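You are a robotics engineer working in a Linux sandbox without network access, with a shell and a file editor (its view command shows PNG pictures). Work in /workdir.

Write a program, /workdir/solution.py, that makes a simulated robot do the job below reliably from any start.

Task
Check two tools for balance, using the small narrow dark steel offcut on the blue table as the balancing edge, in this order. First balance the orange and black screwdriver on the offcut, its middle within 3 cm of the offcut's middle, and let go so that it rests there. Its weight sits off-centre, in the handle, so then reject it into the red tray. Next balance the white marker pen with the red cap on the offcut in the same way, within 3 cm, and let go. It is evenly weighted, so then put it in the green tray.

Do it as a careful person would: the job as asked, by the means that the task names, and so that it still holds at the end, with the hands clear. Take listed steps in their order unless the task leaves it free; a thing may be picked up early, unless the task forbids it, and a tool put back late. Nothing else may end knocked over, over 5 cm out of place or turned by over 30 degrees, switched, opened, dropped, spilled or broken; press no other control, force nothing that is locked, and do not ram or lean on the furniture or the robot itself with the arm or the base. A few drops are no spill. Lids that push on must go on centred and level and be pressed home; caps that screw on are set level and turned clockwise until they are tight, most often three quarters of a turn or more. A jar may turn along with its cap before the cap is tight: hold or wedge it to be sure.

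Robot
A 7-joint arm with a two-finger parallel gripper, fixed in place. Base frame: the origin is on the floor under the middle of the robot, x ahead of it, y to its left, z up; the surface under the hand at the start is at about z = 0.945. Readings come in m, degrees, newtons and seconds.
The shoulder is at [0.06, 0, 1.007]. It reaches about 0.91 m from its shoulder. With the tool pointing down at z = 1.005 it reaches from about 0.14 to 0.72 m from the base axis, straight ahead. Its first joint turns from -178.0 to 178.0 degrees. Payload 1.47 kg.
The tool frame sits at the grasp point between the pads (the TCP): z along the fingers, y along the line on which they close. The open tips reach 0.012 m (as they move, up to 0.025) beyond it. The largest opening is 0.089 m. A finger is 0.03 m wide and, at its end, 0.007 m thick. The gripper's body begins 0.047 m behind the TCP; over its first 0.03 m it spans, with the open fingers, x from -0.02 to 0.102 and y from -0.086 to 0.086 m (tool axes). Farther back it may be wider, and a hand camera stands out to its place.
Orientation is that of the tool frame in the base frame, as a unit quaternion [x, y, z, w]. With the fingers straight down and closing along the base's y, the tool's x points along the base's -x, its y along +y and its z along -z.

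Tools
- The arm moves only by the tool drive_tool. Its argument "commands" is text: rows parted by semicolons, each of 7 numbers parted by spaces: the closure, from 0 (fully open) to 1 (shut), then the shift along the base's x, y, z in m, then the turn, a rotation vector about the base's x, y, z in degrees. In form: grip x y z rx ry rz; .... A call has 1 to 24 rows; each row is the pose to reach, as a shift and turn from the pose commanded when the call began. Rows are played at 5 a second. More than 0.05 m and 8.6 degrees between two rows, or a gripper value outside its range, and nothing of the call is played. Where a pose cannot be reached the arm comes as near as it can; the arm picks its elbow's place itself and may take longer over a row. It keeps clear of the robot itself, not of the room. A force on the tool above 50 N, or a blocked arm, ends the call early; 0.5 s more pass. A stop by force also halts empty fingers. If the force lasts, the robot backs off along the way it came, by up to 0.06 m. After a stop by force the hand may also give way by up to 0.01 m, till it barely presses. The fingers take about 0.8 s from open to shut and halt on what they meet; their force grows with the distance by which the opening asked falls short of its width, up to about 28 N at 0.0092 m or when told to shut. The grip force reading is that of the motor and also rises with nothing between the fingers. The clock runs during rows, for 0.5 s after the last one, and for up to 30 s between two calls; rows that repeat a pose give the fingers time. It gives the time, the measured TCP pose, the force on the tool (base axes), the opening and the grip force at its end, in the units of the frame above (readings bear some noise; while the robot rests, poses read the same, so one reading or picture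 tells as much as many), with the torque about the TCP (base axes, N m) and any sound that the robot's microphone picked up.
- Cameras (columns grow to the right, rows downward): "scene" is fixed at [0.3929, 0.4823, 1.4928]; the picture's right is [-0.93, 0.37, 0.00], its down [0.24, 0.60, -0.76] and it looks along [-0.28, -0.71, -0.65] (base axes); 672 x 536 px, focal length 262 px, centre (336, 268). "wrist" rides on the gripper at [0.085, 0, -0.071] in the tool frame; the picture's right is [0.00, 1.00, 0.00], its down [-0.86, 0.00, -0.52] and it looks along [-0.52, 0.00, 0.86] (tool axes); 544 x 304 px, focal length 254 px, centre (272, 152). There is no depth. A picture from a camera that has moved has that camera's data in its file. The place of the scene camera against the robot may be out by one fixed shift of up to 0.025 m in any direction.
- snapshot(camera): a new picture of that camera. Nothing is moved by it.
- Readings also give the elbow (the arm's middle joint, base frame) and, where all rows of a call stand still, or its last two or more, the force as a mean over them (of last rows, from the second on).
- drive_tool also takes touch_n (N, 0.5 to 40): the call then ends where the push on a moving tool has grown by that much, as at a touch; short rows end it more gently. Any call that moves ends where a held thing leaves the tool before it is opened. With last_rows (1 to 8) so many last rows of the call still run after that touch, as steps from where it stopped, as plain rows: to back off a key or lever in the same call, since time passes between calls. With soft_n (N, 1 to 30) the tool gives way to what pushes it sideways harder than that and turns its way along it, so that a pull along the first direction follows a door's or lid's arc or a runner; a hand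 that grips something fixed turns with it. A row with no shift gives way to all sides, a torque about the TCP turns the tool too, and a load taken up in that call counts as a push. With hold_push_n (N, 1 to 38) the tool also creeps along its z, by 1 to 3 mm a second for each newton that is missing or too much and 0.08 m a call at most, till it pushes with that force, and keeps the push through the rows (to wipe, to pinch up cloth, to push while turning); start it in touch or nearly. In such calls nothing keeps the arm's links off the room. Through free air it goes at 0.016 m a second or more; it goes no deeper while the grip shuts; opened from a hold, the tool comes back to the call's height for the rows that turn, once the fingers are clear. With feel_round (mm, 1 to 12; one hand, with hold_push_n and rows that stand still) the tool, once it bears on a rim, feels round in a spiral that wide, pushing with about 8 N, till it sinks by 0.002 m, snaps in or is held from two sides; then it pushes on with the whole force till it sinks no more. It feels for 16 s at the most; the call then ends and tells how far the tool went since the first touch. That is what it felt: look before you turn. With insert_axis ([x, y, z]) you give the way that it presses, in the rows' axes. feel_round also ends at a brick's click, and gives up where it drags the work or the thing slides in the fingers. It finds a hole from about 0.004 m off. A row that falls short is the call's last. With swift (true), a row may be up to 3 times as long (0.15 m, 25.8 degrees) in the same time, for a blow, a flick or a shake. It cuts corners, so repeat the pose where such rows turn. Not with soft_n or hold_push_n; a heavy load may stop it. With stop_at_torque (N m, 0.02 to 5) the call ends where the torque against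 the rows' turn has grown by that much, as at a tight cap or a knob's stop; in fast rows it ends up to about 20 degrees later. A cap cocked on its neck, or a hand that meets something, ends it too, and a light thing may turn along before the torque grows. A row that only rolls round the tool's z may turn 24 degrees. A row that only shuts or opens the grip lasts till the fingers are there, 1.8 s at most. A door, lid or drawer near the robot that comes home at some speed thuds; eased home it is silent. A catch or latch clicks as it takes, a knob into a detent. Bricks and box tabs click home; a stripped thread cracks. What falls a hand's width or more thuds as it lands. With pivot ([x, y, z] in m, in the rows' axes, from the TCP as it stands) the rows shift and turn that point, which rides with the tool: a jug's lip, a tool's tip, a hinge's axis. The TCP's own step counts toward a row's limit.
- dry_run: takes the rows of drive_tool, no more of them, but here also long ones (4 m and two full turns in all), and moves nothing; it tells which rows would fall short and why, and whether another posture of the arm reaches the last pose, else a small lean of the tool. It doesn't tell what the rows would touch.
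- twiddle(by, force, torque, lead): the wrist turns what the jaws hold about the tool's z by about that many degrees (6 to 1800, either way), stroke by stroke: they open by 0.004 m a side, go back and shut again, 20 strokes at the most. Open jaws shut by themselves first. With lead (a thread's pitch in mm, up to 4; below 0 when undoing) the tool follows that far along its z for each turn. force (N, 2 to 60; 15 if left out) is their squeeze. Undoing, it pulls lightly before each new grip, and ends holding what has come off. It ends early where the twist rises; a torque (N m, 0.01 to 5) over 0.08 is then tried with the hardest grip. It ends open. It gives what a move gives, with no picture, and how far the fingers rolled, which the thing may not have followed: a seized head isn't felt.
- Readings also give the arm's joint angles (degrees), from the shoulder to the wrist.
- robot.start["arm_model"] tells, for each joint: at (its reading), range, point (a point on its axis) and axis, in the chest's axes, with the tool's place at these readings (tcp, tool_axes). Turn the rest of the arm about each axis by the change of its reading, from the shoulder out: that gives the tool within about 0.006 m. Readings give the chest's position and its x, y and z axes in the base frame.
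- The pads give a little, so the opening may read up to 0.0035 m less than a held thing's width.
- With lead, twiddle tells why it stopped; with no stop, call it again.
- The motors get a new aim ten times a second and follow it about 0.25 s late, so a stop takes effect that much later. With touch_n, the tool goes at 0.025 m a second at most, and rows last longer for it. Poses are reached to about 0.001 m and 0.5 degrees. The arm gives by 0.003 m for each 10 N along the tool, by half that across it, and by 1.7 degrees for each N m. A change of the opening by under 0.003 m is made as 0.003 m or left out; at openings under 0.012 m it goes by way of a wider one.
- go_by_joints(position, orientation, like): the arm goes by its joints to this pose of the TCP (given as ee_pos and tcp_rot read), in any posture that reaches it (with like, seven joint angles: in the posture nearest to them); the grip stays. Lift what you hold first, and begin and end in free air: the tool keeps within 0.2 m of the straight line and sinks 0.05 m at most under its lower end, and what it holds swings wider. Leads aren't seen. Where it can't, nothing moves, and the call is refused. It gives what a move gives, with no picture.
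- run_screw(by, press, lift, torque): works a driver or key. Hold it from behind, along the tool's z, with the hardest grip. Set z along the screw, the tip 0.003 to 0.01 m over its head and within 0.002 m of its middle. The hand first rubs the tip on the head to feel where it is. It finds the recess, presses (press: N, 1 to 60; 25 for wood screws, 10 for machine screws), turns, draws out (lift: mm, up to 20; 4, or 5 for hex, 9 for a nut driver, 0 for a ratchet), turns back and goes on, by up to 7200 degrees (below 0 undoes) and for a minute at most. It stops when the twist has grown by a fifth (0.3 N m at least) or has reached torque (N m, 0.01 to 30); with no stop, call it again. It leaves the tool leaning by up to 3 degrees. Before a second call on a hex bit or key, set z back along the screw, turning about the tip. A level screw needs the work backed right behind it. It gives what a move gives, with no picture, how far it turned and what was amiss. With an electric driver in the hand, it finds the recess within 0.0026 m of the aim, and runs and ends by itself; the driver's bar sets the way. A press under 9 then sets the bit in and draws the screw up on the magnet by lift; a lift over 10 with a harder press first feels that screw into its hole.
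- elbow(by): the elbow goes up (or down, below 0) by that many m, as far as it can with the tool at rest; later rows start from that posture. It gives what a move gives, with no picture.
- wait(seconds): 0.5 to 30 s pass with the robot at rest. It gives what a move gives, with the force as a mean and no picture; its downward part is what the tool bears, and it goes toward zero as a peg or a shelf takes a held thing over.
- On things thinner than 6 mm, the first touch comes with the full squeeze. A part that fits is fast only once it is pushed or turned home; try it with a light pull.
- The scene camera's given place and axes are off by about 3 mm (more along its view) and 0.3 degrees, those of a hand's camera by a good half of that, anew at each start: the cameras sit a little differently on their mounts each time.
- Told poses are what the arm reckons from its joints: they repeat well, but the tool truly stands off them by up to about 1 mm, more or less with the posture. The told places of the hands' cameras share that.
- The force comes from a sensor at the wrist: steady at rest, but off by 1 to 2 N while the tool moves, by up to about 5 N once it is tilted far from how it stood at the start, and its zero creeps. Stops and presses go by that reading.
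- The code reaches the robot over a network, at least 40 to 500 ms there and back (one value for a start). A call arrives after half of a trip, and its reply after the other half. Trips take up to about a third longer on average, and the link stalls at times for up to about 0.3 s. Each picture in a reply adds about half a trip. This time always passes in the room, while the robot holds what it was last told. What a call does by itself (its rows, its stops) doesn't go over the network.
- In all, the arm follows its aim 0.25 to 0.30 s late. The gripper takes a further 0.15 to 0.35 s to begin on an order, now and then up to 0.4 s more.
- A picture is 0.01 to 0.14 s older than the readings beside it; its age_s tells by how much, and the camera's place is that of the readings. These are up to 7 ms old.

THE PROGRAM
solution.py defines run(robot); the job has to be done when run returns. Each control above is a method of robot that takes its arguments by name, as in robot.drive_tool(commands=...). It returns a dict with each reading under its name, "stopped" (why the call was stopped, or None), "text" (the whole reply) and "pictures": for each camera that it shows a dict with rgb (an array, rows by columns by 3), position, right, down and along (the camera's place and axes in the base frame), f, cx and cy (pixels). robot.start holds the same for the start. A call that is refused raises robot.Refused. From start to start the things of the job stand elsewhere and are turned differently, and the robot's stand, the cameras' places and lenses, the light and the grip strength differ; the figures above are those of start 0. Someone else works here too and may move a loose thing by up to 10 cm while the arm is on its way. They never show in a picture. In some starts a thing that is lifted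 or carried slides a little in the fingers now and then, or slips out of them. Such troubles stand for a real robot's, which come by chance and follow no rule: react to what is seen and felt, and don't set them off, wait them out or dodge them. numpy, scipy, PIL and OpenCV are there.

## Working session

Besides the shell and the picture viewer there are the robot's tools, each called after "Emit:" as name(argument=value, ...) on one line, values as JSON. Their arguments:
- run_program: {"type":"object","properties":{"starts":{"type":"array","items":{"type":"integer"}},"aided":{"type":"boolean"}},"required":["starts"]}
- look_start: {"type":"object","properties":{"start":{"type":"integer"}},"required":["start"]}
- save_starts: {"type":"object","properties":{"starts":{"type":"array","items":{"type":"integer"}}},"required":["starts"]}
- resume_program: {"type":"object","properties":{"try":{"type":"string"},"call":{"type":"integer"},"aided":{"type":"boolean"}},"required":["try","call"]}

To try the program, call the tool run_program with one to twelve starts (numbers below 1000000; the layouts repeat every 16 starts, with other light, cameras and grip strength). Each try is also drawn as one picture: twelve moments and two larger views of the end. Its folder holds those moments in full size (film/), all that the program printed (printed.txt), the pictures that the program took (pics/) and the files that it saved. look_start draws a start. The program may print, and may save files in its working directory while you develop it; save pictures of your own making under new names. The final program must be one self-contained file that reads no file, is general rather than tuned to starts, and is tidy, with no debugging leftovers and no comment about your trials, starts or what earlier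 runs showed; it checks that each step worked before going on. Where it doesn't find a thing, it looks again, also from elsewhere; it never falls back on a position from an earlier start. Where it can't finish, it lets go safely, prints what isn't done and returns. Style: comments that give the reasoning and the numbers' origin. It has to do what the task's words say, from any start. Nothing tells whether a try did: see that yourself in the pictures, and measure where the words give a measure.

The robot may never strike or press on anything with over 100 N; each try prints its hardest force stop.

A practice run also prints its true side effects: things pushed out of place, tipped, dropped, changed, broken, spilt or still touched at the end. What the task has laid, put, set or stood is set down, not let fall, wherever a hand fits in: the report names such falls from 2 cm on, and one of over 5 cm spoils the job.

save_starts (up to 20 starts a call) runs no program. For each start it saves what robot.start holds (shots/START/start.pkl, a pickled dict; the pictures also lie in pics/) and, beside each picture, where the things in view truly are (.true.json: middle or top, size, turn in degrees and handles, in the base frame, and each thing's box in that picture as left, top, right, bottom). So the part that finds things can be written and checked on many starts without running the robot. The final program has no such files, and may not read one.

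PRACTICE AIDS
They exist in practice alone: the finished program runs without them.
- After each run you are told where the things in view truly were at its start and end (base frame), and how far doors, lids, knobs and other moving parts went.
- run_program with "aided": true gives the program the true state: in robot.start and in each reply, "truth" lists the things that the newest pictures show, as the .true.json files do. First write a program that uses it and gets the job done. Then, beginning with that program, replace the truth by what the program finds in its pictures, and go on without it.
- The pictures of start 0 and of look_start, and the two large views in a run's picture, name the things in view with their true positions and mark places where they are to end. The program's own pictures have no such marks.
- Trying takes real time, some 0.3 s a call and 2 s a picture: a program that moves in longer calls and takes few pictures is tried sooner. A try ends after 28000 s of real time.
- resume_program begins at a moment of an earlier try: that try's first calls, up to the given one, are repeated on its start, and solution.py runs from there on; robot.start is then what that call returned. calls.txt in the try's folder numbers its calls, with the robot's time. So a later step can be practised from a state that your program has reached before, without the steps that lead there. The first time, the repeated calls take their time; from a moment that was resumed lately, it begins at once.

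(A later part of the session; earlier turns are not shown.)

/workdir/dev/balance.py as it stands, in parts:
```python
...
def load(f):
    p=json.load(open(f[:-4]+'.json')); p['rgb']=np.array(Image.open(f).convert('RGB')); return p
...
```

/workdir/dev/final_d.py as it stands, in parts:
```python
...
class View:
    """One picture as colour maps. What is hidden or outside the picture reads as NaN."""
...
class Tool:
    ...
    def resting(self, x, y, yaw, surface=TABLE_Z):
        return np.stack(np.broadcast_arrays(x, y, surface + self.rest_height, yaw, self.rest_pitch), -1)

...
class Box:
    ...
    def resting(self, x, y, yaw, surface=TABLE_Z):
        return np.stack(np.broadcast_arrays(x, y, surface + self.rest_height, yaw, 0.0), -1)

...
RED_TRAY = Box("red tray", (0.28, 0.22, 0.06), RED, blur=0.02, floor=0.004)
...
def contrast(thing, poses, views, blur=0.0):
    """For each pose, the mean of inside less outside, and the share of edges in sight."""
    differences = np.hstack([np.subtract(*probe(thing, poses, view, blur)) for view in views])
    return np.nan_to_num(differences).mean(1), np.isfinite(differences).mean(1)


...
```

Emit:
run_program(starts=[400,401,402,403,404,405,406,407,408,409,410,411])

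```text
start 400: the program ran to its end; ended at 312 s after 172 calls; force stops 0; side effects: none; picture: runs/047_start400/film.png
truly, at the start (base frame, m): cross screwdriver middle [0.48, -0.154, 0.96], turned -135.0 degrees; steel offcut middle [0.453, 0.006, 0.95], turned -2.0 degrees; red scrap tray middle [0.246, -0.338, 0.975], turned 29.0 degrees; marker pen middle [0.658, 0.19, 0.954], turned -135.0 degrees; green finished work tray middle [0.497, -0.578, 0.965], turned -92.0 degrees
truly, at the end (base frame, m): cross screwdriver middle [0.244, -0.339, 0.964], turned 159.0 degrees; steel offcut middle [0.453, 0.006, 0.95], turned -2.0 degrees; red scrap tray middle [0.246, -0.338, 0.975], turned 29.0 degrees; marker pen middle [0.494, -0.578, 0.958], turned -62.0 degrees; green finished work tray middle [0.497, -0.578, 0.965], turned -92.0 degrees; flange nut middle [0.598, -0.287, 0.99], turned -135.0 degrees; flange nut middle [0.669, -0.358, 0.99], turned -135.0 degrees; clamp bar middle [0.731, -0.154, 0.978], turned -135.0 degrees; steel clamping fixture middle [0.767, -0.189, 0.976], turned -135.0 degrees
truly, parts that move: cover glass drawer slides from 0 (shut) to 82 (open) mm: -0 at the start, -0 to -0 on the way, -0 at the end
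marker pen to offcut: the marker pen has moved

start 401: the program ran to its end; ended at 241 s after 151 calls; force stops 0; side effects: none; picture: runs/047_start401/film.png
truly, at the start (base frame, m): cross screwdriver middle [0.706, 0.095, 0.96], turned -135.0 degrees; steel offcut middle [0.388, -0.078, 0.95], turned 100.0 degrees; red scrap tray middle [0.214, -0.302, 0.975], turned 33.0 degrees; marker pen middle [0.625, 0.116, 0.954], turned -135.0 degrees; green finished work tray middle [0.451, -0.492, 0.965], turned -39.0 degrees; flange nut middle [0.598, -0.287, 0.99], turned -135.0 degrees; flange nut middle [0.669, -0.358, 0.99], turned -135.0 degrees
truly, at the end (base frame, m): cross screwdriver middle [0.214, -0.299, 0.964], turned 83.0 degrees; steel offcut middle [0.388, -0.077, 0.95], turned 100.0 degrees; red scrap tray middle [0.214, -0.302, 0.975], turned 33.0 degrees; marker pen middle [0.452, -0.49, 0.958], turned 151.0 degrees; green finished work tray middle [0.451, -0.492, 0.965], turned -39.0 degrees; flange nut middle [0.598, -0.287, 0.99], turned -135.0 degrees; flange nut middle [0.669, -0.358, 0.99], turned -135.0 degrees; clamp bar middle [0.731, -0.154, 0.978], turned -135.0 degrees; steel coupon middle [0.74, -0.163, 0.971], turned -135.0 degrees; steel clamping fixture middle [0.767, -0.189, 0.976], turned -135.0 degrees; steel coupon middle [0.793, -0.216, 0.971], turned -135.0 degrees; clamp bar middle [0.802, -0.225, 0.978], turned -135.0 degrees
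truly, parts that move: cover glass drawer slides from 0 (shut) to 82 (open) mm: -0 at the start, -0 to -0 on the way, -0 at the end

start 402: the program ran to its end; ended at 330 s after 172 calls; force stops 0; side effects: none; picture: runs/047_start402/film.png
truly, at the start (base frame, m): cross screwdriver middle [0.747, 0.182, 0.96], turned -135.0 degrees; steel offcut middle [0.469, -0.182, 0.95], turned 0.0 degrees; red scrap tray middle [0.278, -0.315, 0.975], turned -36.0 degrees; marker pen middle [0.59, 0.055, 0.954], turned -135.0 degrees; green finished work tray middle [0.535, -0.539, 0.965], turned -33.0 degrees; flange nut middle [0.669, -0.287, 0.99], turned -135.0 degrees
truly, at the end (base frame, m): cross screwdriver middle [0.278, -0.312, 0.964], turned 153.0 degrees; steel offcut middle [0.469, -0.182, 0.95], turned 0.0 degrees; red scrap tray middle [0.278, -0.315, 0.975], turned -36.0 degrees; marker pen middle [0.536, -0.541, 0.958], turned -63.0 degrees; green finished work tray middle [0.535, -0.539, 0.965], turned -33.0 degrees; flange nut middle [0.669, -0.287, 0.99], turned -135.0 degrees; flange nut middle [0.74, -0.358, 0.99], turned -135.0 degrees; clamp bar middle [0.802, -0.154, 0.978], turned -135.0 degrees
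screwdriver to offcut: the screwdriver slipped out of the fingers

start 403: the program ran to its end; ended at 238 s after 153 calls; force stops 0; side effects: none; picture: runs/047_start403/film.png
truly, at the start (base frame, m): cross screwdriver middle [0.584, -0.151, 0.96], turned -135.0 degrees; steel offcut middle [0.636, 0.027, 0.95], turned -7.0 degrees; red scrap tray middle [0.269, -0.339, 0.975], turned -135.0 degrees; marker pen middle [0.466, -0.101, 0.954], turned -135.0 degrees; green finished work tray middle [0.504, -0.585, 0.965], turned -107.0 degrees; flange nut middle [0.634, -0.322, 0.99], turned -135.0 degrees
truly, at the end (base frame, m): cross screwdriver middle [0.267, -0.343, 0.964], turned 174.0 degrees; steel offcut middle [0.636, 0.027, 0.95], turned -7.0 degrees; red scrap tray middle [0.269, -0.339, 0.975], turned -135.0 degrees; marker pen middle [0.505, -0.583, 0.958], turned 134.0 degrees; green finished work tray middle [0.504, -0.585, 0.965], turned -107.0 degrees; flange nut middle [0.704, -0.393, 0.99], turned -135.0 degrees

start 404: the program ran to its end; ended at 238 s after 154 calls; force stops 0; side effects: none; picture: runs/047_start404/film.png
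truly, at the start (base frame, m): cross screwdriver middle [0.725, 0.211, 0.96], turned -135.0 degrees; steel offcut middle [0.461, -0.018, 0.95], turned 95.0 degrees; red scrap tray middle [0.243, -0.328, 0.975], turned -49.0 degrees; marker pen middle [0.658, -0.08, 0.954], turned -135.0 degrees; green finished work tray middle [0.565, -0.604, 0.965], turned 153.0 degrees; flange nut middle [0.634, -0.322, 0.99], turned -135.0 degrees
truly, at the end (base frame, m): cross screwdriver middle [0.243, -0.329, 0.964], turned 121.0 degrees; steel offcut middle [0.461, -0.018, 0.95], turned 95.0 degrees; red scrap tray middle [0.243, -0.328, 0.975], turned -49.0 degrees; marker pen middle [0.54, -0.59, 0.958], turned 134.0 degrees; green finished work tray middle [0.565, -0.604, 0.965], turned 153.0 degrees; flange nut middle [0.634, -0.322, 0.99], turned -135.0 degrees; flange nut middle [0.704, -0.393, 0.99], turned -135.0 degrees; clamp bar middle [0.767, -0.189, 0.978], turned -135.0 degrees; steel clamping fixture middle [0.802, -0.225, 0.976], turned -135.0 degrees

start 405: the program ran to its end; ended at 244 s after 152 calls; force stops 0; side effects: none; picture: runs/047_start405/film.png
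truly, at the start (base frame, m): cross screwdriver middle [0.518, 0.202, 0.96], turned -90.0 degrees; steel offcut middle [0.409, 0.116, 0.95], turned 143.0 degrees; red scrap tray middle [0.498, -0.108, 0.975], turned 158.0 degrees; marker pen middle [0.46, 0.444, 0.954], turned -90.0 degrees; green finished work tray middle [0.82, -0.097, 0.965], turned -77.0 degrees; flange nut middle [0.676, 0.17, 0.99], turned -90.0 degrees
truly, at the end (base frame, m): cross screwdriver middle [0.5, -0.107, 0.964], turned 168.0 degrees; steel offcut middle [0.409, 0.116, 0.95], turned 143.0 degrees; red scrap tray middle [0.498, -0.108, 0.975], turned 158.0 degrees; marker pen middle [0.818, -0.093, 0.958], turned 173.0 degrees; green finished work tray middle [0.82, -0.097, 0.965], turned -77.0 degrees; flange nut middle [0.676, 0.17, 0.99], turned -90.0 degrees; flange nut middle [0.776, 0.17, 0.99], turned -90.0 degrees

start 406: the program ran to its end; ended at 240 s after 152 calls; force stops 0; side effects: none; picture: runs/047_start406/film.png
truly, at the start (base frame, m): cross screwdriver middle [0.656, 0.243, 0.96], turned -135.0 degrees; steel offcut middle [0.44, -0.123, 0.95], turned 102.0 degrees; red scrap tray middle [0.265, -0.25, 0.975], turned 51.0 degrees; marker pen middle [0.7, 0.049, 0.954], turned -135.0 degrees; green finished work tray middle [0.506, -0.523, 0.965], turned 129.0 degrees
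truly, at the end (base frame, m): cross screwdriver middle [0.265, -0.247, 0.964], turned 101.0 degrees; steel offcut middle [0.44, -0.123, 0.95], turned 102.0 degrees; red scrap tray middle [0.265, -0.25, 0.975], turned 51.0 degrees; marker pen middle [0.487, -0.497, 0.958], turned 159.0 degrees; green finished work tray middle [0.506, -0.523, 0.965], turned 129.0 degrees; flange nut middle [0.598, -0.287, 0.99], turned -135.0 degrees; flange nut middle [0.669, -0.358, 0.99], turned -135.0 degrees; clamp bar middle [0.731, -0.154, 0.978], turned -135.0 degrees; steel coupon middle [0.74, -0.163, 0.971], turned -135.0 degrees; steel clamping fixture middle [0.767, -0.19, 0.976], turned -135.0 degrees; steel coupon middle [0.793, -0.216, 0.971], turned -135.0 degrees; clamp bar middle [0.802, -0.225, 0.978], turned -135.0 degrees
truly, parts that move: cover glass drawer slides from 0 (shut) to 82 (open) mm: -0 at the start, -0 to -0 on the way, -0 at the end

start 407: the program ran to its end; ended at 347 s after 223 calls; force stops 0; side effects: none; picture: runs/047_start407/film.png
truly, at the start (base frame, m): cross screwdriver middle [0.655, 0.061, 0.96], turned -135.0 degrees; steel offcut middle [0.477, -0.137, 0.95], turned 18.0 degrees; red scrap tray middle [0.325, -0.361, 0.975], turned -150.0 degrees; marker pen middle [0.616, -0.104, 0.954], turned -135.0 degrees; green finished work tray middle [0.592, -0.596, 0.965], turned 124.0 degrees; flange nut middle [0.669, -0.287, 0.99], turned -135.0 degrees; clamp bar middle [0.802, -0.154, 0.978], turned -135.0 degrees
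truly, at the end (base frame, m): cross screwdriver middle [0.324, -0.361, 0.964], turned 161.0 degrees; steel offcut middle [0.477, -0.137, 0.95], turned 18.0 degrees; red scrap tray middle [0.325, -0.361, 0.975], turned -150.0 degrees; marker pen middle [0.579, -0.569, 0.957], turned 134.0 degrees; green finished work tray middle [0.592, -0.596, 0.965], turned 124.0 degrees; flange nut middle [0.669, -0.287, 0.99], turned -135.0 degrees; flange nut middle [0.74, -0.358, 0.99], turned -135.0 degrees; clamp bar middle [0.802, -0.154, 0.978], turned -135.0 degrees
marker pen to offcut: the marker pen has moved
marker pen to offcut: the marker pen had to be rolled out from a wall first

start 408: the program ran to its end; ended at 267 s after 173 calls; force stops 0; side effects: none; picture: runs/047_start408/film.png
truly, at the start (base frame, m): cross screwdriver middle [0.778, -0.017, 0.96], turned -135.0 degrees; steel offcut middle [0.578, -0.194, 0.95], turned -69.0 degrees; red scrap tray middle [0.27, -0.389, 0.975], turned -44.0 degrees; marker pen middle [0.636, 0.032, 0.954], turned -135.0 degrees; green finished work tray middle [0.506, -0.619, 0.965], turned -32.0 degrees; flange nut middle [0.634, -0.393, 0.99], turned -135.0 degrees
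truly, at the end (base frame, m): cross screwdriver middle [0.27, -0.388, 0.964], turned -84.0 degrees; steel offcut middle [0.578, -0.194, 0.95], turned -69.0 degrees; red scrap tray middle [0.27, -0.389, 0.975], turned -44.0 degrees; marker pen middle [0.477, -0.603, 0.958], turned 128.0 degrees; green finished work tray middle [0.506, -0.619, 0.965], turned -32.0 degrees
truly, parts that move: cover glass drawer slides from 0 (shut) to 82 (open) mm: -0 at the start, -0 to -0 on the way, -0 at the end
marker pen to green tray: the marker pen slipped out of the fingers

start 409: the program ran to its end; ended at 298 s after 152 calls; force stops 0; side effects: none; picture: runs/047_start409/film.png
truly, at the start (base frame, m): cross screwdriver middle [0.774, 0.066, 0.96], turned -135.0 degrees; steel offcut middle [0.45, -0.095, 0.95], turned 173.0 degrees; red scrap tray middle [0.296, -0.289, 0.975], turned 40.0 degrees; marker pen middle [0.638, 0.013, 0.954], turned -135.0 degrees; green finished work tray middle [0.508, -0.539, 0.965], turned 151.0 degrees; flange nut middle [0.634, -0.322, 0.99], turned -135.0 degrees; flange nut middle [0.704, -0.393, 0.99], turned -135.0 degrees; clamp bar middle [0.767, -0.189, 0.978], turned -135.0 degrees; steel coupon middle [0.775, -0.198, 0.971], turned -135.0 degrees
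truly, at the end (base frame, m): cross screwdriver middle [0.296, -0.289, 0.964], turned 170.0 degrees; steel offcut middle [0.45, -0.095, 0.95], turned 173.0 degrees; red scrap tray middle [0.296, -0.289, 0.975], turned 40.0 degrees; marker pen middle [0.48, -0.524, 0.958], turned -69.0 degrees; green finished work tray middle [0.508, -0.539, 0.965], turned 151.0 degrees; flange nut middle [0.634, -0.322, 0.99], turned -135.0 degrees; flange nut middle [0.704, -0.393, 0.99], turned -135.0 degrees
truly, parts that move: cover glass drawer slides from 0 (shut) to 82 (open) mm: -0 at the start, -0 to -0 on the way, -0 at the end

start 410: the program ran to its end; ended at 268 s after 153 calls; force stops 0; side effects: none; picture: runs/047_start410/film.png
truly, at the start (base frame, m): cross screwdriver middle [0.513, -0.143, 0.96], turned -135.0 degrees; steel offcut middle [0.373, -0.417, 0.95], turned -133.0 degrees; red scrap tray middle [0.258, -0.329, 0.975], turned -135.0 degrees; marker pen middle [0.631, 0.045, 0.954], turned -135.0 degrees; green finished work tray middle [0.477, -0.643, 0.965], turned -134.0 degrees; flange nut middle [0.563, -0.393, 0.99], turned -135.0 degrees; flange nut middle [0.634, -0.464, 0.99], turned -135.0 degrees; clamp bar middle [0.696, -0.26, 0.978], turned -135.0 degrees; steel coupon middle [0.705, -0.269, 0.971], turned -135.0 degrees; steel clamping fixture middle [0.731, -0.295, 0.976], turned -135.0 degrees; steel coupon middle [0.758, -0.322, 0.971], turned -135.0 degrees; clamp bar middle [0.767, -0.331, 0.978], turned -135.0 degrees
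truly, at the end (base frame, m): cross screwdriver middle [0.259, -0.326, 0.964], turned 34.0 degrees; steel offcut middle [0.373, -0.417, 0.95], turned -133.0 degrees; red scrap tray middle [0.258, -0.329, 0.975], turned -135.0 degrees; marker pen middle [0.476, -0.635, 0.958], turned 137.0 degrees; green finished work tray middle [0.477, -0.643, 0.965], turned -134.0 degrees; flange nut middle [0.563, -0.393, 0.99], turned -135.0 degrees; flange nut middle [0.634, -0.464, 0.99], turned -135.0 degrees; clamp bar middle [0.696, -0.26, 0.978], turned -135.0 degrees; steel coupon middle [0.705, -0.269, 0.971], turned -135.0 degrees; steel clamping fixture middle [0.731, -0.295, 0.976], turned -135.0 degrees; steel coupon middle [0.758, -0.322, 0.971], turned -135.0 degrees; clamp bar middle [0.767, -0.331, 0.978], turned -135.0 degrees

start 411: the program ran to its end; ended at 229 s after 152 calls; force stops 0; side effects: none; picture: runs/047_start411/film.png
truly, at the start (base frame, m): cross screwdriver middle [0.638, 0.072, 0.96], turned -135.0 degrees; steel offcut middle [0.522, -0.103, 0.95], turned 75.0 degrees; red scrap tray middle [0.269, -0.339, 0.975], turned -135.0 degrees; marker pen middle [0.529, 0.026, 0.954], turned -135.0 degrees; green finished work tray middle [0.448, -0.558, 0.965], turned 51.0 degrees; flange nut middle [0.634, -0.322, 0.99], turned -135.0 degrees
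truly, at the end (base frame, m): cross screwdriver middle [0.267, -0.343, 0.964], turned 175.0 degrees; steel offcut middle [0.522, -0.103, 0.95], turned 75.0 degrees; red scrap tray middle [0.269, -0.339, 0.975], turned -135.0 degrees; marker pen middle [0.447, -0.558, 0.958], turned 131.0 degrees; green finished work tray middle [0.448, -0.558, 0.965], turned 51.0 degrees; flange nut middle [0.634, -0.322, 0.99], turned -135.0 degrees
```

```bash
cd /workdir && python3 dev/balance.py 'runs/047_*' /tmp/bal47.png
```

```text
047_start400 waits 4 | screwd: level off 10 mm, 3D 21, z 0.968 pitch -3.4 q 0.68/0.82 | marker: level off 1 mm, 3D 14, z 0.964 pitch 0.6 q 0.91/0.89
047_start401 waits 4 | screwd: level off 14 mm, 3D 21, z 0.965 pitch -3.9 q 0.71/0.87 | marker: level off 1 mm, 3D 13, z 0.963 pitch -0.1 q 0.92/0.85
047_start402 waits 4 | screwd: level off 11 mm, 3D 21, z 0.967 pitch -2.9 q 0.75/0.85 | marker: level off 0 mm, 3D 13, z 0.963 pitch 0.4 q 0.91/0.89
047_start403 waits 4 | screwd: level off 12 mm, 3D 24, z 0.971 pitch -3.8 q 0.76/0.82 | marker: level off 1 mm, 3D 18, z 0.968 pitch 0.5 q 0.89/0.78
047_start404 waits 4 | screwd: level off 13 mm, 3D 21, z 0.967 pitch -3.4 q 0.64/0.73 | marker: level off 1 mm, 3D 15, z 0.965 pitch 0.0 q 0.89/0.74
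047_start405 waits 4 | screwd: level off 15 mm, 3D 21, z 0.964 pitch -3.4 q 0.75/0.85 | marker: level off 2 mm, 3D 11, z 0.961 pitch -0.6 q 0.91/0.82
047_start406 waits 4 | screwd: level off 12 mm, 3D 23, z 0.970 pitch -3.1 q 0.78/0.84 | marker: level off 1 mm, 3D 16, z 0.966 pitch -0.1 q 0.90/0.84
047_start407 waits 4 | screwd: level off 10 mm, 3D 20, z 0.967 pitch -4.3 q 0.76/0.84 | marker: level off 3 mm, 3D 13, z 0.963 pitch -0.5 q 0.93/0.88
047_start408 waits 4 | screwd: level off 15 mm, 3D 24, z 0.969 pitch -4.1 q 0.79/0.84 | marker: level off 1 mm, 3D 16, z 0.966 pitch -0.7 q 0.92/0.81
047_start409 waits 4 | screwd: level off 12 mm, 3D 20, z 0.967 pitch -3.4 q 0.77/0.84 | marker: level off 2 mm, 3D 13, z 0.962 pitch -0.2 q 0.90/0.89
047_start410 waits 4 | screwd: level off 13 mm, 3D 22, z 0.968 pitch -3.8 q 0.69/0.66 | marker: level off 5 mm, 3D 15, z 0.964 pitch 0.8 q 0.86/0.67
047_start411 waits 4 | screwd: level off 12 mm, 3D 26, z 0.973 pitch -3.8 q 0.80/0.88 | marker: level off 1 mm, 3D 18, z 0.968 pitch -0.7 q 0.93/0.82
```

Emit:
run_program(starts=[412,413,414,415,420,426,431,436,447,452,463,479])

```text
start 412: the program ran to its end; ended at 287 s after 168 calls; force stops 0; side effects: none; picture: runs/048_start412/film.png
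truly, at the start (base frame, m): cross screwdriver middle [0.498, 0.006, 0.96], turned -135.0 degrees; steel offcut middle [0.513, -0.143, 0.95], turned -46.0 degrees; red scrap tray middle [0.26, -0.286, 0.975], turned -132.0 degrees; marker pen middle [0.703, 0.222, 0.954], turned -135.0 degrees; green finished work tray middle [0.449, -0.562, 0.965], turned 136.0 degrees; flange nut middle [0.634, -0.322, 0.99], turned -135.0 degrees
truly, at the end (base frame, m): cross screwdriver middle [0.259, -0.282, 0.964], turned 177.0 degrees; steel offcut middle [0.513, -0.144, 0.95], turned -46.0 degrees; red scrap tray middle [0.26, -0.286, 0.975], turned -132.0 degrees; marker pen middle [0.448, -0.561, 0.958], turned 126.0 degrees; green finished work tray middle [0.449, -0.562, 0.965], turned 136.0 degrees; flange nut middle [0.634, -0.322, 0.99], turned -135.0 degrees; flange nut middle [0.704, -0.393, 0.99], turned -135.0 degrees
screwdriver to offcut: the screwdriver has moved

start 413: the program ran to its end; ended at 247 s after 151 calls; force stops 0; side effects: none; picture: runs/048_start413/film.png
truly, at the start (base frame, m): cross screwdriver middle [0.825, 0.089, 0.96], turned -135.0 degrees; steel offcut middle [0.552, -0.143, 0.95], turned -137.0 degrees; red scrap tray middle [0.289, -0.303, 0.975], turned -52.0 degrees; marker pen middle [0.56, 0.013, 0.954], turned -135.0 degrees; green finished work tray middle [0.467, -0.563, 0.965], turned -39.0 degrees
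truly, at the end (base frame, m): cross screwdriver middle [0.287, -0.302, 0.964], turned 158.0 degrees; steel offcut middle [0.552, -0.144, 0.95], turned -137.0 degrees; red scrap tray middle [0.289, -0.303, 0.975], turned -52.0 degrees; marker pen middle [0.442, -0.543, 0.958], turned 152.0 degrees; green finished work tray middle [0.467, -0.563, 0.965], turned -39.0 degrees; flange nut middle [0.634, -0.322, 0.99], turned -135.0 degrees; flange nut middle [0.704, -0.393, 0.99], turned -135.0 degrees
truly, parts that move: cover glass drawer slides from 0 (shut) to 82 (open) mm: -0 at the start, -0 to -0 on the way, -0 at the end

start 414: the program ran to its end; ended at 270 s after 151 calls; force stops 0; side effects: none; picture: runs/048_start414/film.png
truly, at the start (base frame, m): cross screwdriver middle [0.662, 0.04, 0.96], turned -135.0 degrees; steel offcut middle [0.38, -0.159, 0.95], turned -45.0 degrees; red scrap tray middle [0.229, -0.291, 0.975], turned -138.0 degrees; marker pen middle [0.501, 0.057, 0.954], turned -135.0 degrees; green finished work tray middle [0.496, -0.548, 0.965], turned -131.0 degrees; flange nut middle [0.598, -0.287, 0.99], turned -135.0 degrees; clamp bar middle [0.731, -0.154, 0.978], turned -135.0 degrees; flange nut middle [0.669, -0.358, 0.99], turned -135.0 degrees; steel coupon middle [0.74, -0.163, 0.971], turned -135.0 degrees
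truly, at the end (base frame, m): cross screwdriver middle [0.228, -0.292, 0.964], turned 173.0 degrees; steel offcut middle [0.38, -0.159, 0.95], turned -45.0 degrees; red scrap tray middle [0.229, -0.291, 0.975], turned -138.0 degrees; marker pen middle [0.496, -0.547, 0.958], turned 148.0 degrees; green finished work tray middle [0.496, -0.548, 0.965], turned -131.0 degrees; flange nut middle [0.598, -0.287, 0.99], turned -135.0 degrees; flange nut middle [0.669, -0.358, 0.99], turned -135.0 degrees; clamp bar middle [0.731, -0.154, 0.978], turned -135.0 degrees; steel coupon middle [0.74, -0.163, 0.971], turned -135.0 degrees; steel clamping fixture middle [0.767, -0.189, 0.976], turned -135.0 degrees; steel coupon middle [0.793, -0.216, 0.971], turned -135.0 degrees; clamp bar middle [0.802, -0.225, 0.978], turned -135.0 degrees

start 415: the program ran to its end; ended at 222 s after 152 calls; force stops 0; side effects: none; picture: runs/048_start415/film.png
truly, at the start (base frame, m): cross screwdriver middle [0.525, 0.024, 0.96], turned -135.0 degrees; steel offcut middle [0.357, -0.098, 0.95], turned -112.0 degrees; red scrap tray middle [0.244, -0.302, 0.975], turned -130.0 degrees; marker pen middle [0.454, -0.147, 0.954], turned -135.0 degrees; green finished work tray middle [0.512, -0.581, 0.965], turned -100.0 degrees
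truly, at the end (base frame, m): cross screwdriver middle [0.242, -0.3, 0.964], turned 100.0 degrees; steel offcut middle [0.357, -0.098, 0.95], turned -112.0 degrees; red scrap tray middle [0.244, -0.302, 0.975], turned -130.0 degrees; marker pen middle [0.51, -0.581, 0.958], turned 130.0 degrees; green finished work tray middle [0.512, -0.581, 0.965], turned -100.0 degrees; flange nut middle [0.634, -0.322, 0.99], turned -135.0 degrees; flange nut middle [0.704, -0.393, 0.99], turned -135.0 degrees

start 420: the program ran to its end; ended at 334 s after 173 calls; force stops 0; side effects: none; picture: runs/048_start420/film.png
truly, at the start (base frame, m): cross screwdriver middle [0.725, 0.211, 0.96], turned -135.0 degrees; steel offcut middle [0.461, -0.018, 0.95], turned 95.0 degrees; red scrap tray middle [0.243, -0.328, 0.975], turned -49.0 degrees; marker pen middle [0.658, -0.08, 0.954], turned -135.0 degrees; green finished work tray middle [0.565, -0.604, 0.965], turned 153.0 degrees; flange nut middle [0.634, -0.322, 0.99], turned -135.0 degrees
truly, at the end (base frame, m): cross screwdriver middle [0.241, -0.328, 0.964], turned 122.0 degrees; steel offcut middle [0.461, -0.018, 0.95], turned 96.0 degrees; red scrap tray middle [0.243, -0.328, 0.975], turned -49.0 degrees; marker pen middle [0.537, -0.589, 0.959], turned 133.0 degrees; green finished work tray middle [0.565, -0.604, 0.965], turned 153.0 degrees; flange nut middle [0.634, -0.322, 0.99], turned -135.0 degrees; clamp bar middle [0.767, -0.189, 0.978], turned -135.0 degrees; steel clamping fixture middle [0.802, -0.225, 0.976], turned -135.0 degrees
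truly, parts that move: cover glass drawer slides from 0 (shut) to 82 (open) mm: -0 at the start, -0 to -0 on the way, -0 at the end
marker pen to offcut: the marker pen has moved

start 426: the program ran to its end; ended at 290 s after 175 calls; force stops 0; side effects: none; picture: runs/048_start426/film.png
truly, at the start (base frame, m): cross screwdriver middle [0.513, -0.143, 0.96], turned -135.0 degrees; steel offcut middle [0.373, -0.417, 0.95], turned -133.0 degrees; red scrap tray middle [0.258, -0.329, 0.975], turned -135.0 degrees; marker pen middle [0.631, 0.045, 0.954], turned -135.0 degrees; green finished work tray middle [0.477, -0.643, 0.965], turned -134.0 degrees; flange nut middle [0.563, -0.393, 0.99], turned -135.0 degrees; flange nut middle [0.634, -0.464, 0.99], turned -135.0 degrees; clamp bar middle [0.696, -0.26, 0.978], turned -135.0 degrees; steel coupon middle [0.705, -0.269, 0.971], turned -135.0 degrees; steel clamping fixture middle [0.731, -0.295, 0.976], turned -135.0 degrees
truly, at the end (base frame, m): cross screwdriver middle [0.2, -0.365, 0.964], turned -5.0 degrees; steel offcut middle [0.374, -0.417, 0.95], turned -132.0 degrees; red scrap tray middle [0.2, -0.365, 0.975], turned -135.0 degrees; marker pen middle [0.479, -0.643, 0.958], turned 127.0 degrees; green finished work tray middle [0.477, -0.643, 0.965], turned -134.0 degrees; flange nut middle [0.563, -0.393, 0.99], turned -135.0 degrees; flange nut middle [0.634, -0.464, 0.99], turned -135.0 degrees
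screwdriver to offcut: the screwdriver slipped out of the fingers

start 431: the program ran to its end; ended at 310 s after 158 calls; force stops 0; side effects: none; picture: runs/048_start431/film.png
truly, at the start (base frame, m): cross screwdriver middle [0.525, 0.024, 0.96], turned -135.0 degrees; steel offcut middle [0.357, -0.098, 0.95], turned -112.0 degrees; red scrap tray middle [0.244, -0.302, 0.975], turned -130.0 degrees; marker pen middle [0.454, -0.147, 0.954], turned -135.0 degrees; green finished work tray middle [0.512, -0.581, 0.965], turned -100.0 degrees
truly, at the end (base frame, m): cross screwdriver middle [0.242, -0.3, 0.964], turned 100.0 degrees; steel offcut middle [0.357, -0.098, 0.95], turned -112.0 degrees; red scrap tray middle [0.244, -0.302, 0.975], turned -130.0 degrees; marker pen middle [0.51, -0.579, 0.958], turned 129.0 degrees; green finished work tray middle [0.512, -0.581, 0.965], turned -100.0 degrees; flange nut middle [0.634, -0.322, 0.99], turned -135.0 degrees; clamp bar middle [0.767, -0.189, 0.978], turned -135.0 degrees

start 436: the program ran to its end; ended at 242 s after 154 calls; force stops 0; side effects: none; picture: runs/048_start436/film.png
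truly, at the start (base frame, m): cross screwdriver middle [0.725, 0.211, 0.96], turned -135.0 degrees; steel offcut middle [0.461, -0.018, 0.95], turned 95.0 degrees; red scrap tray middle [0.243, -0.328, 0.975], turned -49.0 degrees; marker pen middle [0.658, -0.08, 0.954], turned -135.0 degrees; green finished work tray middle [0.565, -0.604, 0.965], turned 153.0 degrees
truly, at the end (base frame, m): cross screwdriver middle [0.24, -0.327, 0.964], turned 121.0 degrees; steel offcut middle [0.461, -0.018, 0.95], turned 95.0 degrees; red scrap tray middle [0.243, -0.328, 0.975], turned -49.0 degrees; marker pen middle [0.539, -0.589, 0.958], turned 133.0 degrees; green finished work tray middle [0.565, -0.604, 0.965], turned 153.0 degrees; flange nut middle [0.634, -0.322, 0.99], turned -135.0 degrees; flange nut middle [0.704, -0.393, 0.99], turned -135.0 degrees; clamp bar middle [0.767, -0.189, 0.978], turned -135.0 degrees; steel clamping fixture middle [0.802, -0.225, 0.976], turned -135.0 degrees

start 447: the program ran to its end; ended at 263 s after 152 calls; force stops 0; side effects: none; picture: runs/048_start447/film.png
truly, at the start (base frame, m): cross screwdriver middle [0.525, 0.024, 0.96], turned -135.0 degrees; steel offcut middle [0.357, -0.098, 0.95], turned -112.0 degrees; red scrap tray middle [0.244, -0.302, 0.975], turned -130.0 degrees; marker pen middle [0.454, -0.147, 0.954], turned -135.0 degrees; green finished work tray middle [0.512, -0.581, 0.965], turned -100.0 degrees; flange nut middle [0.634, -0.322, 0.99], turned -135.0 degrees
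truly, at the end (base frame, m): cross screwdriver middle [0.244, -0.301, 0.964], turned 100.0 degrees; steel offcut middle [0.357, -0.098, 0.95], turned -112.0 degrees; red scrap tray middle [0.244, -0.302, 0.975], turned -130.0 degrees; marker pen middle [0.513, -0.58, 0.958], turned 130.0 degrees; green finished work tray middle [0.512, -0.581, 0.965], turned -100.0 degrees; flange nut middle [0.634, -0.322, 0.99], turned -135.0 degrees; clamp bar middle [0.767, -0.189, 0.978], turned -135.0 degrees

start 452: the program ran to its end; ended at 343 s after 179 calls; force stops 0; side effects: none; picture: runs/048_start452/film.png
truly, at the start (base frame, m): cross screwdriver middle [0.725, 0.211, 0.96], turned -135.0 degrees; steel offcut middle [0.461, -0.018, 0.95], turned 95.0 degrees; red scrap tray middle [0.243, -0.328, 0.975], turned -49.0 degrees; marker pen middle [0.658, -0.08, 0.954], turned -135.0 degrees; green finished work tray middle [0.565, -0.604, 0.965], turned 153.0 degrees; flange nut middle [0.634, -0.322, 0.99], turned -135.0 degrees; clamp bar middle [0.767, -0.189, 0.978], turned -135.0 degrees; steel coupon middle [0.775, -0.198, 0.971], turned -135.0 degrees
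truly, at the end (base frame, m): cross screwdriver middle [0.241, -0.327, 0.964], turned 121.0 degrees; steel offcut middle [0.461, -0.018, 0.95], turned 95.0 degrees; red scrap tray middle [0.243, -0.328, 0.975], turned -49.0 degrees; marker pen middle [0.539, -0.59, 0.958], turned 133.0 degrees; green finished work tray middle [0.565, -0.604, 0.965], turned 153.0 degrees; flange nut middle [0.634, -0.322, 0.99], turned -135.0 degrees; flange nut middle [0.704, -0.393, 0.99], turned -135.0 degrees; clamp bar middle [0.767, -0.189, 0.978], turned -135.0 degrees; steel coupon middle [0.775, -0.198, 0.971], turned -135.0 degrees; steel clamping fixture middle [0.802, -0.225, 0.976], turned -135.0 degrees
truly, parts that move: cover glass drawer slides from 0 (shut) to 82 (open) mm: -0 at the start, -0 to -0 on the way, -0 at the end
screwdriver to offcut: the screwdriver has moved

start 463: the program ran to its end; ended at 292 s after 156 calls; force stops 0; side effects: none; picture: runs/048_start463/film.png
truly, at the start (base frame, m): cross screwdriver middle [0.525, 0.024, 0.96], turned -135.0 degrees; steel offcut middle [0.357, -0.098, 0.95], turned -112.0 degrees; red scrap tray middle [0.244, -0.302, 0.975], turned -130.0 degrees; marker pen middle [0.454, -0.147, 0.954], turned -135.0 degrees; green finished work tray middle [0.512, -0.581, 0.965], turned -100.0 degrees; flange nut middle [0.634, -0.322, 0.99], turned -135.0 degrees
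truly, at the end (base frame, m): cross screwdriver middle [0.294, -0.362, 0.964], turned 103.0 degrees; steel offcut middle [0.357, -0.098, 0.95], turned -112.0 degrees; red scrap tray middle [0.298, -0.362, 0.975], turned -128.0 degrees; marker pen middle [0.509, -0.582, 0.958], turned 129.0 degrees; green finished work tray middle [0.512, -0.581, 0.965], turned -100.0 degrees

start 479: the program ran to its end; ended at 272 s after 152 calls; force stops 0; side effects: none; picture: runs/048_start479/film.png
truly, at the start (base frame, m): cross screwdriver middle [0.525, 0.024, 0.96], turned -135.0 degrees; steel offcut middle [0.357, -0.098, 0.95], turned -112.0 degrees; red scrap tray middle [0.244, -0.302, 0.975], turned -130.0 degrees; marker pen middle [0.454, -0.147, 0.954], turned -135.0 degrees; green finished work tray middle [0.512, -0.581, 0.965], turned -100.0 degrees; flange nut middle [0.634, -0.322, 0.99], turned -135.0 degrees; flange nut middle [0.704, -0.393, 0.99], turned -135.0 degrees
truly, at the end (base frame, m): cross screwdriver middle [0.242, -0.301, 0.964], turned 99.0 degrees; steel offcut middle [0.357, -0.098, 0.95], turned -112.0 degrees; red scrap tray middle [0.244, -0.302, 0.975], turned -130.0 degrees; marker pen middle [0.515, -0.579, 0.958], turned 129.0 degrees; green finished work tray middle [0.512, -0.581, 0.965], turned -100.0 degrees; flange nut middle [0.634, -0.322, 0.99], turned -135.0 degrees; flange nut middle [0.704, -0.393, 0.99], turned -135.0 degrees
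```

```bash
cd /workdir && python3 dev/balance.py 'runs/048_*' /tmp/bal48.png; for s in 426 463; do echo == $s; sed -n 1,24p runs/048_start$s/calls.txt | tr '\n' ';'; echo; ls runs/048_start$s/film | tr '\n' ' '; echo; done
cat > /tmp/traymove.py <<'E'
import sys; sys.path.insert(0,'/workdir/dev')
from util import *
import final_d as S
for s,a,b in ((426,(0.258,-0.329,-135),(0.2,-0.365,-135)),(463,(0.244,-0.302,-130),(0.298,-0.362,-128))):
    d=f'/workdir/runs/048_start{s}'
    calls=[l.split() for l in open(d+'/calls.txt') if l[:1].isdigit()]
    snaps=[c for c in calls if 'snapshot' in c]
    fs=sorted(f for f in glob.glob(d+'/pics/*.png') if not os.path.basename(f).startswith('000'))
    for c,f in [(['0','0'],d+'/pics/000_scene.png'),(['0','0'],d+'/pics/000_wrist.png')]+list(zip(snaps,fs))[:9]:
        v=S.View(load(f)); P=np.array([S.RED_TRAY.resting(x,y,np.radians(t)) for x,y,t in (a,b)])
        sc,seen=S.contrast(S.RED_TRAY,P,[v],0.012)
        print(s,c[0],c[1],os.path.basename(f),'old %.2f (seen %.2f) new %.2f (seen %.2f)'%(sc[0]/max(seen[0],.01),seen[0],sc[1]/max(seen[1],.01),seen[1]),'cam z %.2f'%v.eye[2])
E
python3 /tmp/traymove.py
```

```text
048_start412 waits 4 | screwd: level off 13 mm, 3D 19, z 0.964 pitch -3.8 q 0.77/0.88 | marker: level off 2 mm, 3D 11, z 0.961 pitch -0.3 q 0.92/0.84
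048_start413 waits 4 | screwd: level off 13 mm, 3D 22, z 0.968 pitch -3.8 q 0.74/0.90 | marker: level off 1 mm, 3D 15, z 0.965 pitch 0.6 q 0.90/0.90
048_start414 waits 4 | screwd: level off 13 mm, 3D 21, z 0.966 pitch -3.0 q 0.73/0.90 | marker: level off 0 mm, 3D 12, z 0.962 pitch 0.1 q 0.86/0.86
048_start415 waits 4 | screwd: level off 9 mm, 3D 17, z 0.964 pitch -5.6 q 0.63/0.67 | marker: level off 3 mm, 3D 12, z 0.962 pitch -0.1 q 0.86/0.66
048_start420 waits 4 | screwd: level off 11 mm, 3D 23, z 0.970 pitch -3.0 q 0.67/0.78 | marker: level off 1 mm, 3D 15, z 0.965 pitch -0.2 q 0.93/0.76
048_start426 waits 4 | screwd: level off 10 mm, 3D 16, z 0.962 pitch -3.3 q 0.75/0.79 | marker: level off 1 mm, 3D 10, z 0.960 pitch 0.5 q 0.88/0.75
048_start431 waits 4 | screwd: level off 12 mm, 3D 21, z 0.968 pitch -6.0 q 0.62/0.64 | marker: level off 2 mm, 3D 16, z 0.966 pitch -0.1 q 0.84/0.66
048_start436 waits 4 | screwd: level off 13 mm, 3D 23, z 0.969 pitch -2.8 q 0.66/0.74 | marker: level off 0 mm, 3D 16, z 0.966 pitch -0.2 q 0.88/0.75
048_start447 waits 4 | screwd: level off 13 mm, 3D 18, z 0.963 pitch -5.8 q 0.62/0.61 | marker: level off 2 mm, 3D 11, z 0.961 pitch -0.1 q 0.82/0.61
048_start452 waits 4 | screwd: level off 13 mm, 3D 19, z 0.964 pitch -2.8 q 0.67/0.70 | marker: level off 2 mm, 3D 10, z 0.960 pitch -0.0 q 0.89/0.68
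048_start463 waits 4 | screwd: level off 10 mm, 3D 18, z 0.964 pitch -4.2 q 0.67/0.63 | marker: level off 3 mm, 3D 11, z 0.961 pitch -0.3 q 0.86/0.62
048_start479 waits 4 | screwd: level off 10 mm, 3D 16, z 0.963 pitch -5.5 q 0.63/0.63 | marker: level off 2 mm, 3D 11, z 0.961 pitch -0.1 q 0.83/0.61
== 426
1 7.9 s drive_tool;2 8.7 s drive_tool;3 12.3 s go_by_joints;4 13.7 s drive_tool;5 13.8 s snapshot;6 15.2 s drive_tool;7 15.3 s snapshot;8 20.1 s drive_tool;9 20.2 s snapshot;10 22.5 s drive_tool;11 22.6 s snapshot;12 27.1 s drive_tool;13 27.2 s snapshot;14 28.5 s drive_tool;15 28.6 s snapshot;16 31.8 s drive_tool;17 31.9 s snapshot;18 33.2 s drive_tool;19 33.3 s snapshot;20 39.5 s drive_tool;21 41.4 s drive_tool;22 44.5 s drive_tool;23 44.6 s snapshot;24 47.4 s drive_tool;
00_0s.png 01_20s.png 02_39s.png 03_62s.png 04_82s.png 05_102s.png 06_121s.png 07_141s.png 08_169s.png 09_212s.png 10_249s.png 11_290s.png 
== 463
1 6.3 s drive_tool;2 7.4 s drive_tool;3 11.0 s go_by_joints;4 13.1 s drive_tool;5 13.5 s snapshot;6 15.2 s drive_tool;7 15.6 s snapshot;8 20.7 s drive_tool;9 21.1 s snapshot;10 23.8 s drive_tool;11 24.2 s snapshot;12 29.4 s drive_tool;13 29.8 s snapshot;14 31.6 s drive_tool;15 32.0 s snapshot;16 35.5 s drive_tool;17 35.9 s snapshot;18 37.6 s drive_tool;19 38.0 s snapshot;20 42.1 s drive_tool;21 43.8 s drive_tool;22 47.3 s drive_tool;23 47.7 s snapshot;24 51.0 s drive_tool;
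00_0s.png 01_21s.png 02_42s.png 03_69s.png 04_85s.png 05_101s.png 06_120s.png 07_146s.png 08_175s.png 09_218s.png 10_261s.png 11_292s.png 
426 0 0 000_scene.png old 0.76 (seen 1.00) new 0.08 (seen 1.00) cam z 1.49
426 0 0 000_wrist.png old 1.00 (seen 0.43) new 0.00 (seen 0.24) cam z 1.28
426 5 13.8 007_wrist.png old 0.99 (seen 0.98) new 0.00 (seen 1.00) cam z 1.29
426 7 15.3 009_wrist.png old 0.93 (seen 0.98) new 0.01 (seen 0.98) cam z 1.29
426 9 20.2 012_wrist.png old 0.00 (seen 0.00) new 0.00 (seen 0.00) cam z 1.30
426 11 22.6 014_wrist.png old 0.00 (seen 0.00) new 0.00 (seen 0.00) cam z 1.29
426 13 27.2 017_wrist.png old -0.06 (seen 0.43) new 0.93 (seen 0.33) cam z 1.17
426 15 28.6 019_wrist.png old -0.01 (seen 0.33) new 1.00 (seen 0.31) cam z 1.17
426 17 31.9 021_wrist.png old -0.00 (seen 0.26) new 0.49 (seen 0.17) cam z 1.18
426 19 33.3 024_wrist.png old 0.00 (seen 0.19) new 0.83 (seen 0.14) cam z 1.18
426 23 44.6 030_wrist.png old 0.00 (seen 0.00) new 0.00 (seen 0.00) cam z 1.09
463 0 0 000_scene.png old 0.99 (seen 1.00) new 0.11 (seen 1.00) cam z 1.49
463 0 0 000_wrist.png old 1.00 (seen 0.36) new 0.13 (seen 0.38) cam z 1.29
463 5 13.5 007_wrist.png old 1.00 (seen 0.95) new 0.38 (seen 0.62) cam z 1.28
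463 7 15.6 009_wrist.png old 0.90 (seen 0.95) new 0.36 (seen 0.62) cam z 1.28
463 9 21.1 012_wrist.png old 0.00 (seen 0.00) new 0.00 (seen 0.31) cam z 1.29
463 11 24.2 014_wrist.png old 0.00 (seen 0.00) new 0.00 (seen 0.31) cam z 1.29
463 13 29.8 017_wrist.png old 0.00 (seen 0.38) new 0.99 (seen 0.31) cam z 1.15
463 15 32.0 019_wrist.png old 0.00 (seen 0.38) new 1.00 (seen 0.17) cam z 1.15
463 17 35.9 022_wrist.png old 0.01 (seen 0.07) new 0.80 (seen 0.12) cam z 1.18
463 19 38.0 024_wrist.png old 0.00 (seen 0.00) new 0.00 (seen 0.00) cam z 1.18
463 23 47.7 030_wrist.png old 0.00 (seen 0.00) new 0.00 (seen 0.00) cam z 1.08
```

```bash
cd /workdir && python3 -c "
from PIL import Image
a,b=Image.open('/tmp/bal47.png'),Image.open('/tmp/bal48.png')
m=Image.new('RGB',(a.width,a.height+b.height)); m.paste(a,(0,0)); m.paste(b,(0,a.height)); m.resize((m.width*3//4,m.height*3//4)).save('/tmp/bal4748.png')"; md5sum solution.py dev/final_d.py; grep -n -i "truth\|debug\|open(\|start [0-9]\|trial\|runs\b" solution.py; diff dev/final_c.py solution.py | grep '^>' | cut -c3-
```

```text
29aa051cfe8e6baf84edd263ec8e9b7c  solution.py
29aa051cfe8e6baf84edd263ec8e9b7c  dev/final_d.py
        bare = cv2.erode((scene.sample(self.cells, BLUE) > 0.5).astype(np.uint8), np.ones((21, 21)))
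        self.in_reach = self.cells[(convex(bare) > 0) & (apart(self.cells, SHOULDER) < WORK_RADIUS - 0.1)]
        self.sweeps = 0
        # takes in all behind the blue as seen from the robot, for the fixture may hide the rest.
        # It is drawn in by 0.05 m in all, since the scene camera's error grows by its slanting view.
        doubled = cv2.getRotationMatrix2D((len(bare) / 2,) * 2, 0, 2)
        outline = convex(bare | cv2.warpAffine(bare, doubled, bare.shape))
        # For all that error, no stud can stand within 0.02 m of what looks blue in its picture.
        self.unmapped_top = np.where(cv2.dilate(bare, disc(41)), PLATE_TOP, STUD_TOP)
        self.inner_distance = CELL * cv2.distanceTransform(1 - convex(inner), cv2.DIST_L2, 5)
        outside = cv2.distanceTransform(1 - solid, cv2.DIST_L2, 5)
        inside = cv2.distanceTransform(solid | ~self.mapped, cv2.DIST_L2, 5)  # it may go on off the map
        self.clutter_distance = CELL * np.minimum(np.where(solid, -inside, outside), 500)
    def skyline(self, points, margin):
        """The height of the tallest thing within a margin of each point. Off the map that may be
        the fixture, and anywhere it may be the marker, which someone may have moved."""
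        at = self.index(points)
        least = np.where(self.mapped[at], TABLE_Z + 2 * MARKER.rest_height, self.unmapped_top[at])
        return np.max([least, *(top * (level < margin) for level, top in self.prisms(points))], 0)
HOVER = 0.03               # over a pick, for a last look with the tips clear of the thicker tool
    @property
    def leeway(self):
        """The room to keep under it: its sag, and the 10 degrees that any hold may swing."""
        return self.sag + self.tool.profile[-1, 0] * np.sin(10 * DEG)

    @property
    def hover(self):
        """How high it is held for a look: no higher than it needs, since a round tool that falls
        0.03 m may bounce and roll 0.1 m, whereas from half that it stays where it lands."""
        return min(HOVER, self.leeway + 0.003)

        # Should it roll, it had better do so along the table's edge than over it.
        for aside in (-0.1, -0.05, 0.05, 0.1):
            costs += 0.5 * table.over_floor(middles + aside * np.cross(UP, axis))
def carry_heights(table, hold, body, way):
    """How high the loaded hand, whose points are the body, has to be in each row of a way."""
    # It keeps 25 mm from things in passing. At the ends, where it stands still and they have just
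    # been measured, twice the camera's error will do, so that it can draw away from a wall low.
    margins = np.minimum(2 * WALL_GAP + 0.01 * np.minimum(rows, rows[::-1]), 0.025)[:, None]
    lacking = table.skyline(points, margins) + hold.leeway - points[..., 2]
    needed = way[:, 2] + np.maximum(lacking, 0).max(1)
    # It is up a row early and stays up a row longer, with ramps of 15 mm a row.
    return (needed - 0.015 * np.maximum(np.abs(rows - rows[:, None]) - 1, 0)).max(1)


def plan_carry(table, hold, start, goal):
    """The loaded hand's way to a goal, or to as near over it as is clear: the safest of many
    with one bend. A tool that falls a hand's width may bounce off the table, so a row is the more
    dangerous the higher it is and the nearer to the edge, and most of all when it is both."""
    body = np.vstack([hand_points(hold.grip.width), hold.tool_points()])
    straight = line(start, goal, CARRY_STEP)
    shifts = level_grid((0.0, 0.0), 0.12, 0.04, 0.0).reshape(-1, 3)  # enough to get in from the edge
    options = []
    for pose, shift in itertools.product([start, straight[len(straight) // 2], goal], shifts):
        bend = pose + [*shift, 0, 0]
        bend[3] = azimuth(bend) + twist(pose)
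        way = np.vstack([start, line(start, bend, CARRY_STEP), line(bend, goal, CARRY_STEP)])
        way[:, 2] = carry_heights(table, hold, body, way)
        # By these weights a row at the edge counts as much as about fifty well inland.
        danger = (way[:, 2] - TABLE_Z + 2 * table.inner_distance[table.index(way[:, :3])]) ** 3
        out_of_reach = np.maximum(stretch(way) - MAX_STRETCH, 0)
        options.append((np.sum(danger + out_of_reach), way))
    _, way = min(options, key=lambda option: option[0])
    way = [overhead(pose, pose[2]) for pose in way]
        arm.move(raised(stance.hand, hold.hover), step=0.008)
            hover = raised(stance.hand, arm.hold.hover)
            arm.move(raised(arm.hold.hand_pose(stance.site), arm.hold.hover), step=0.005)
```

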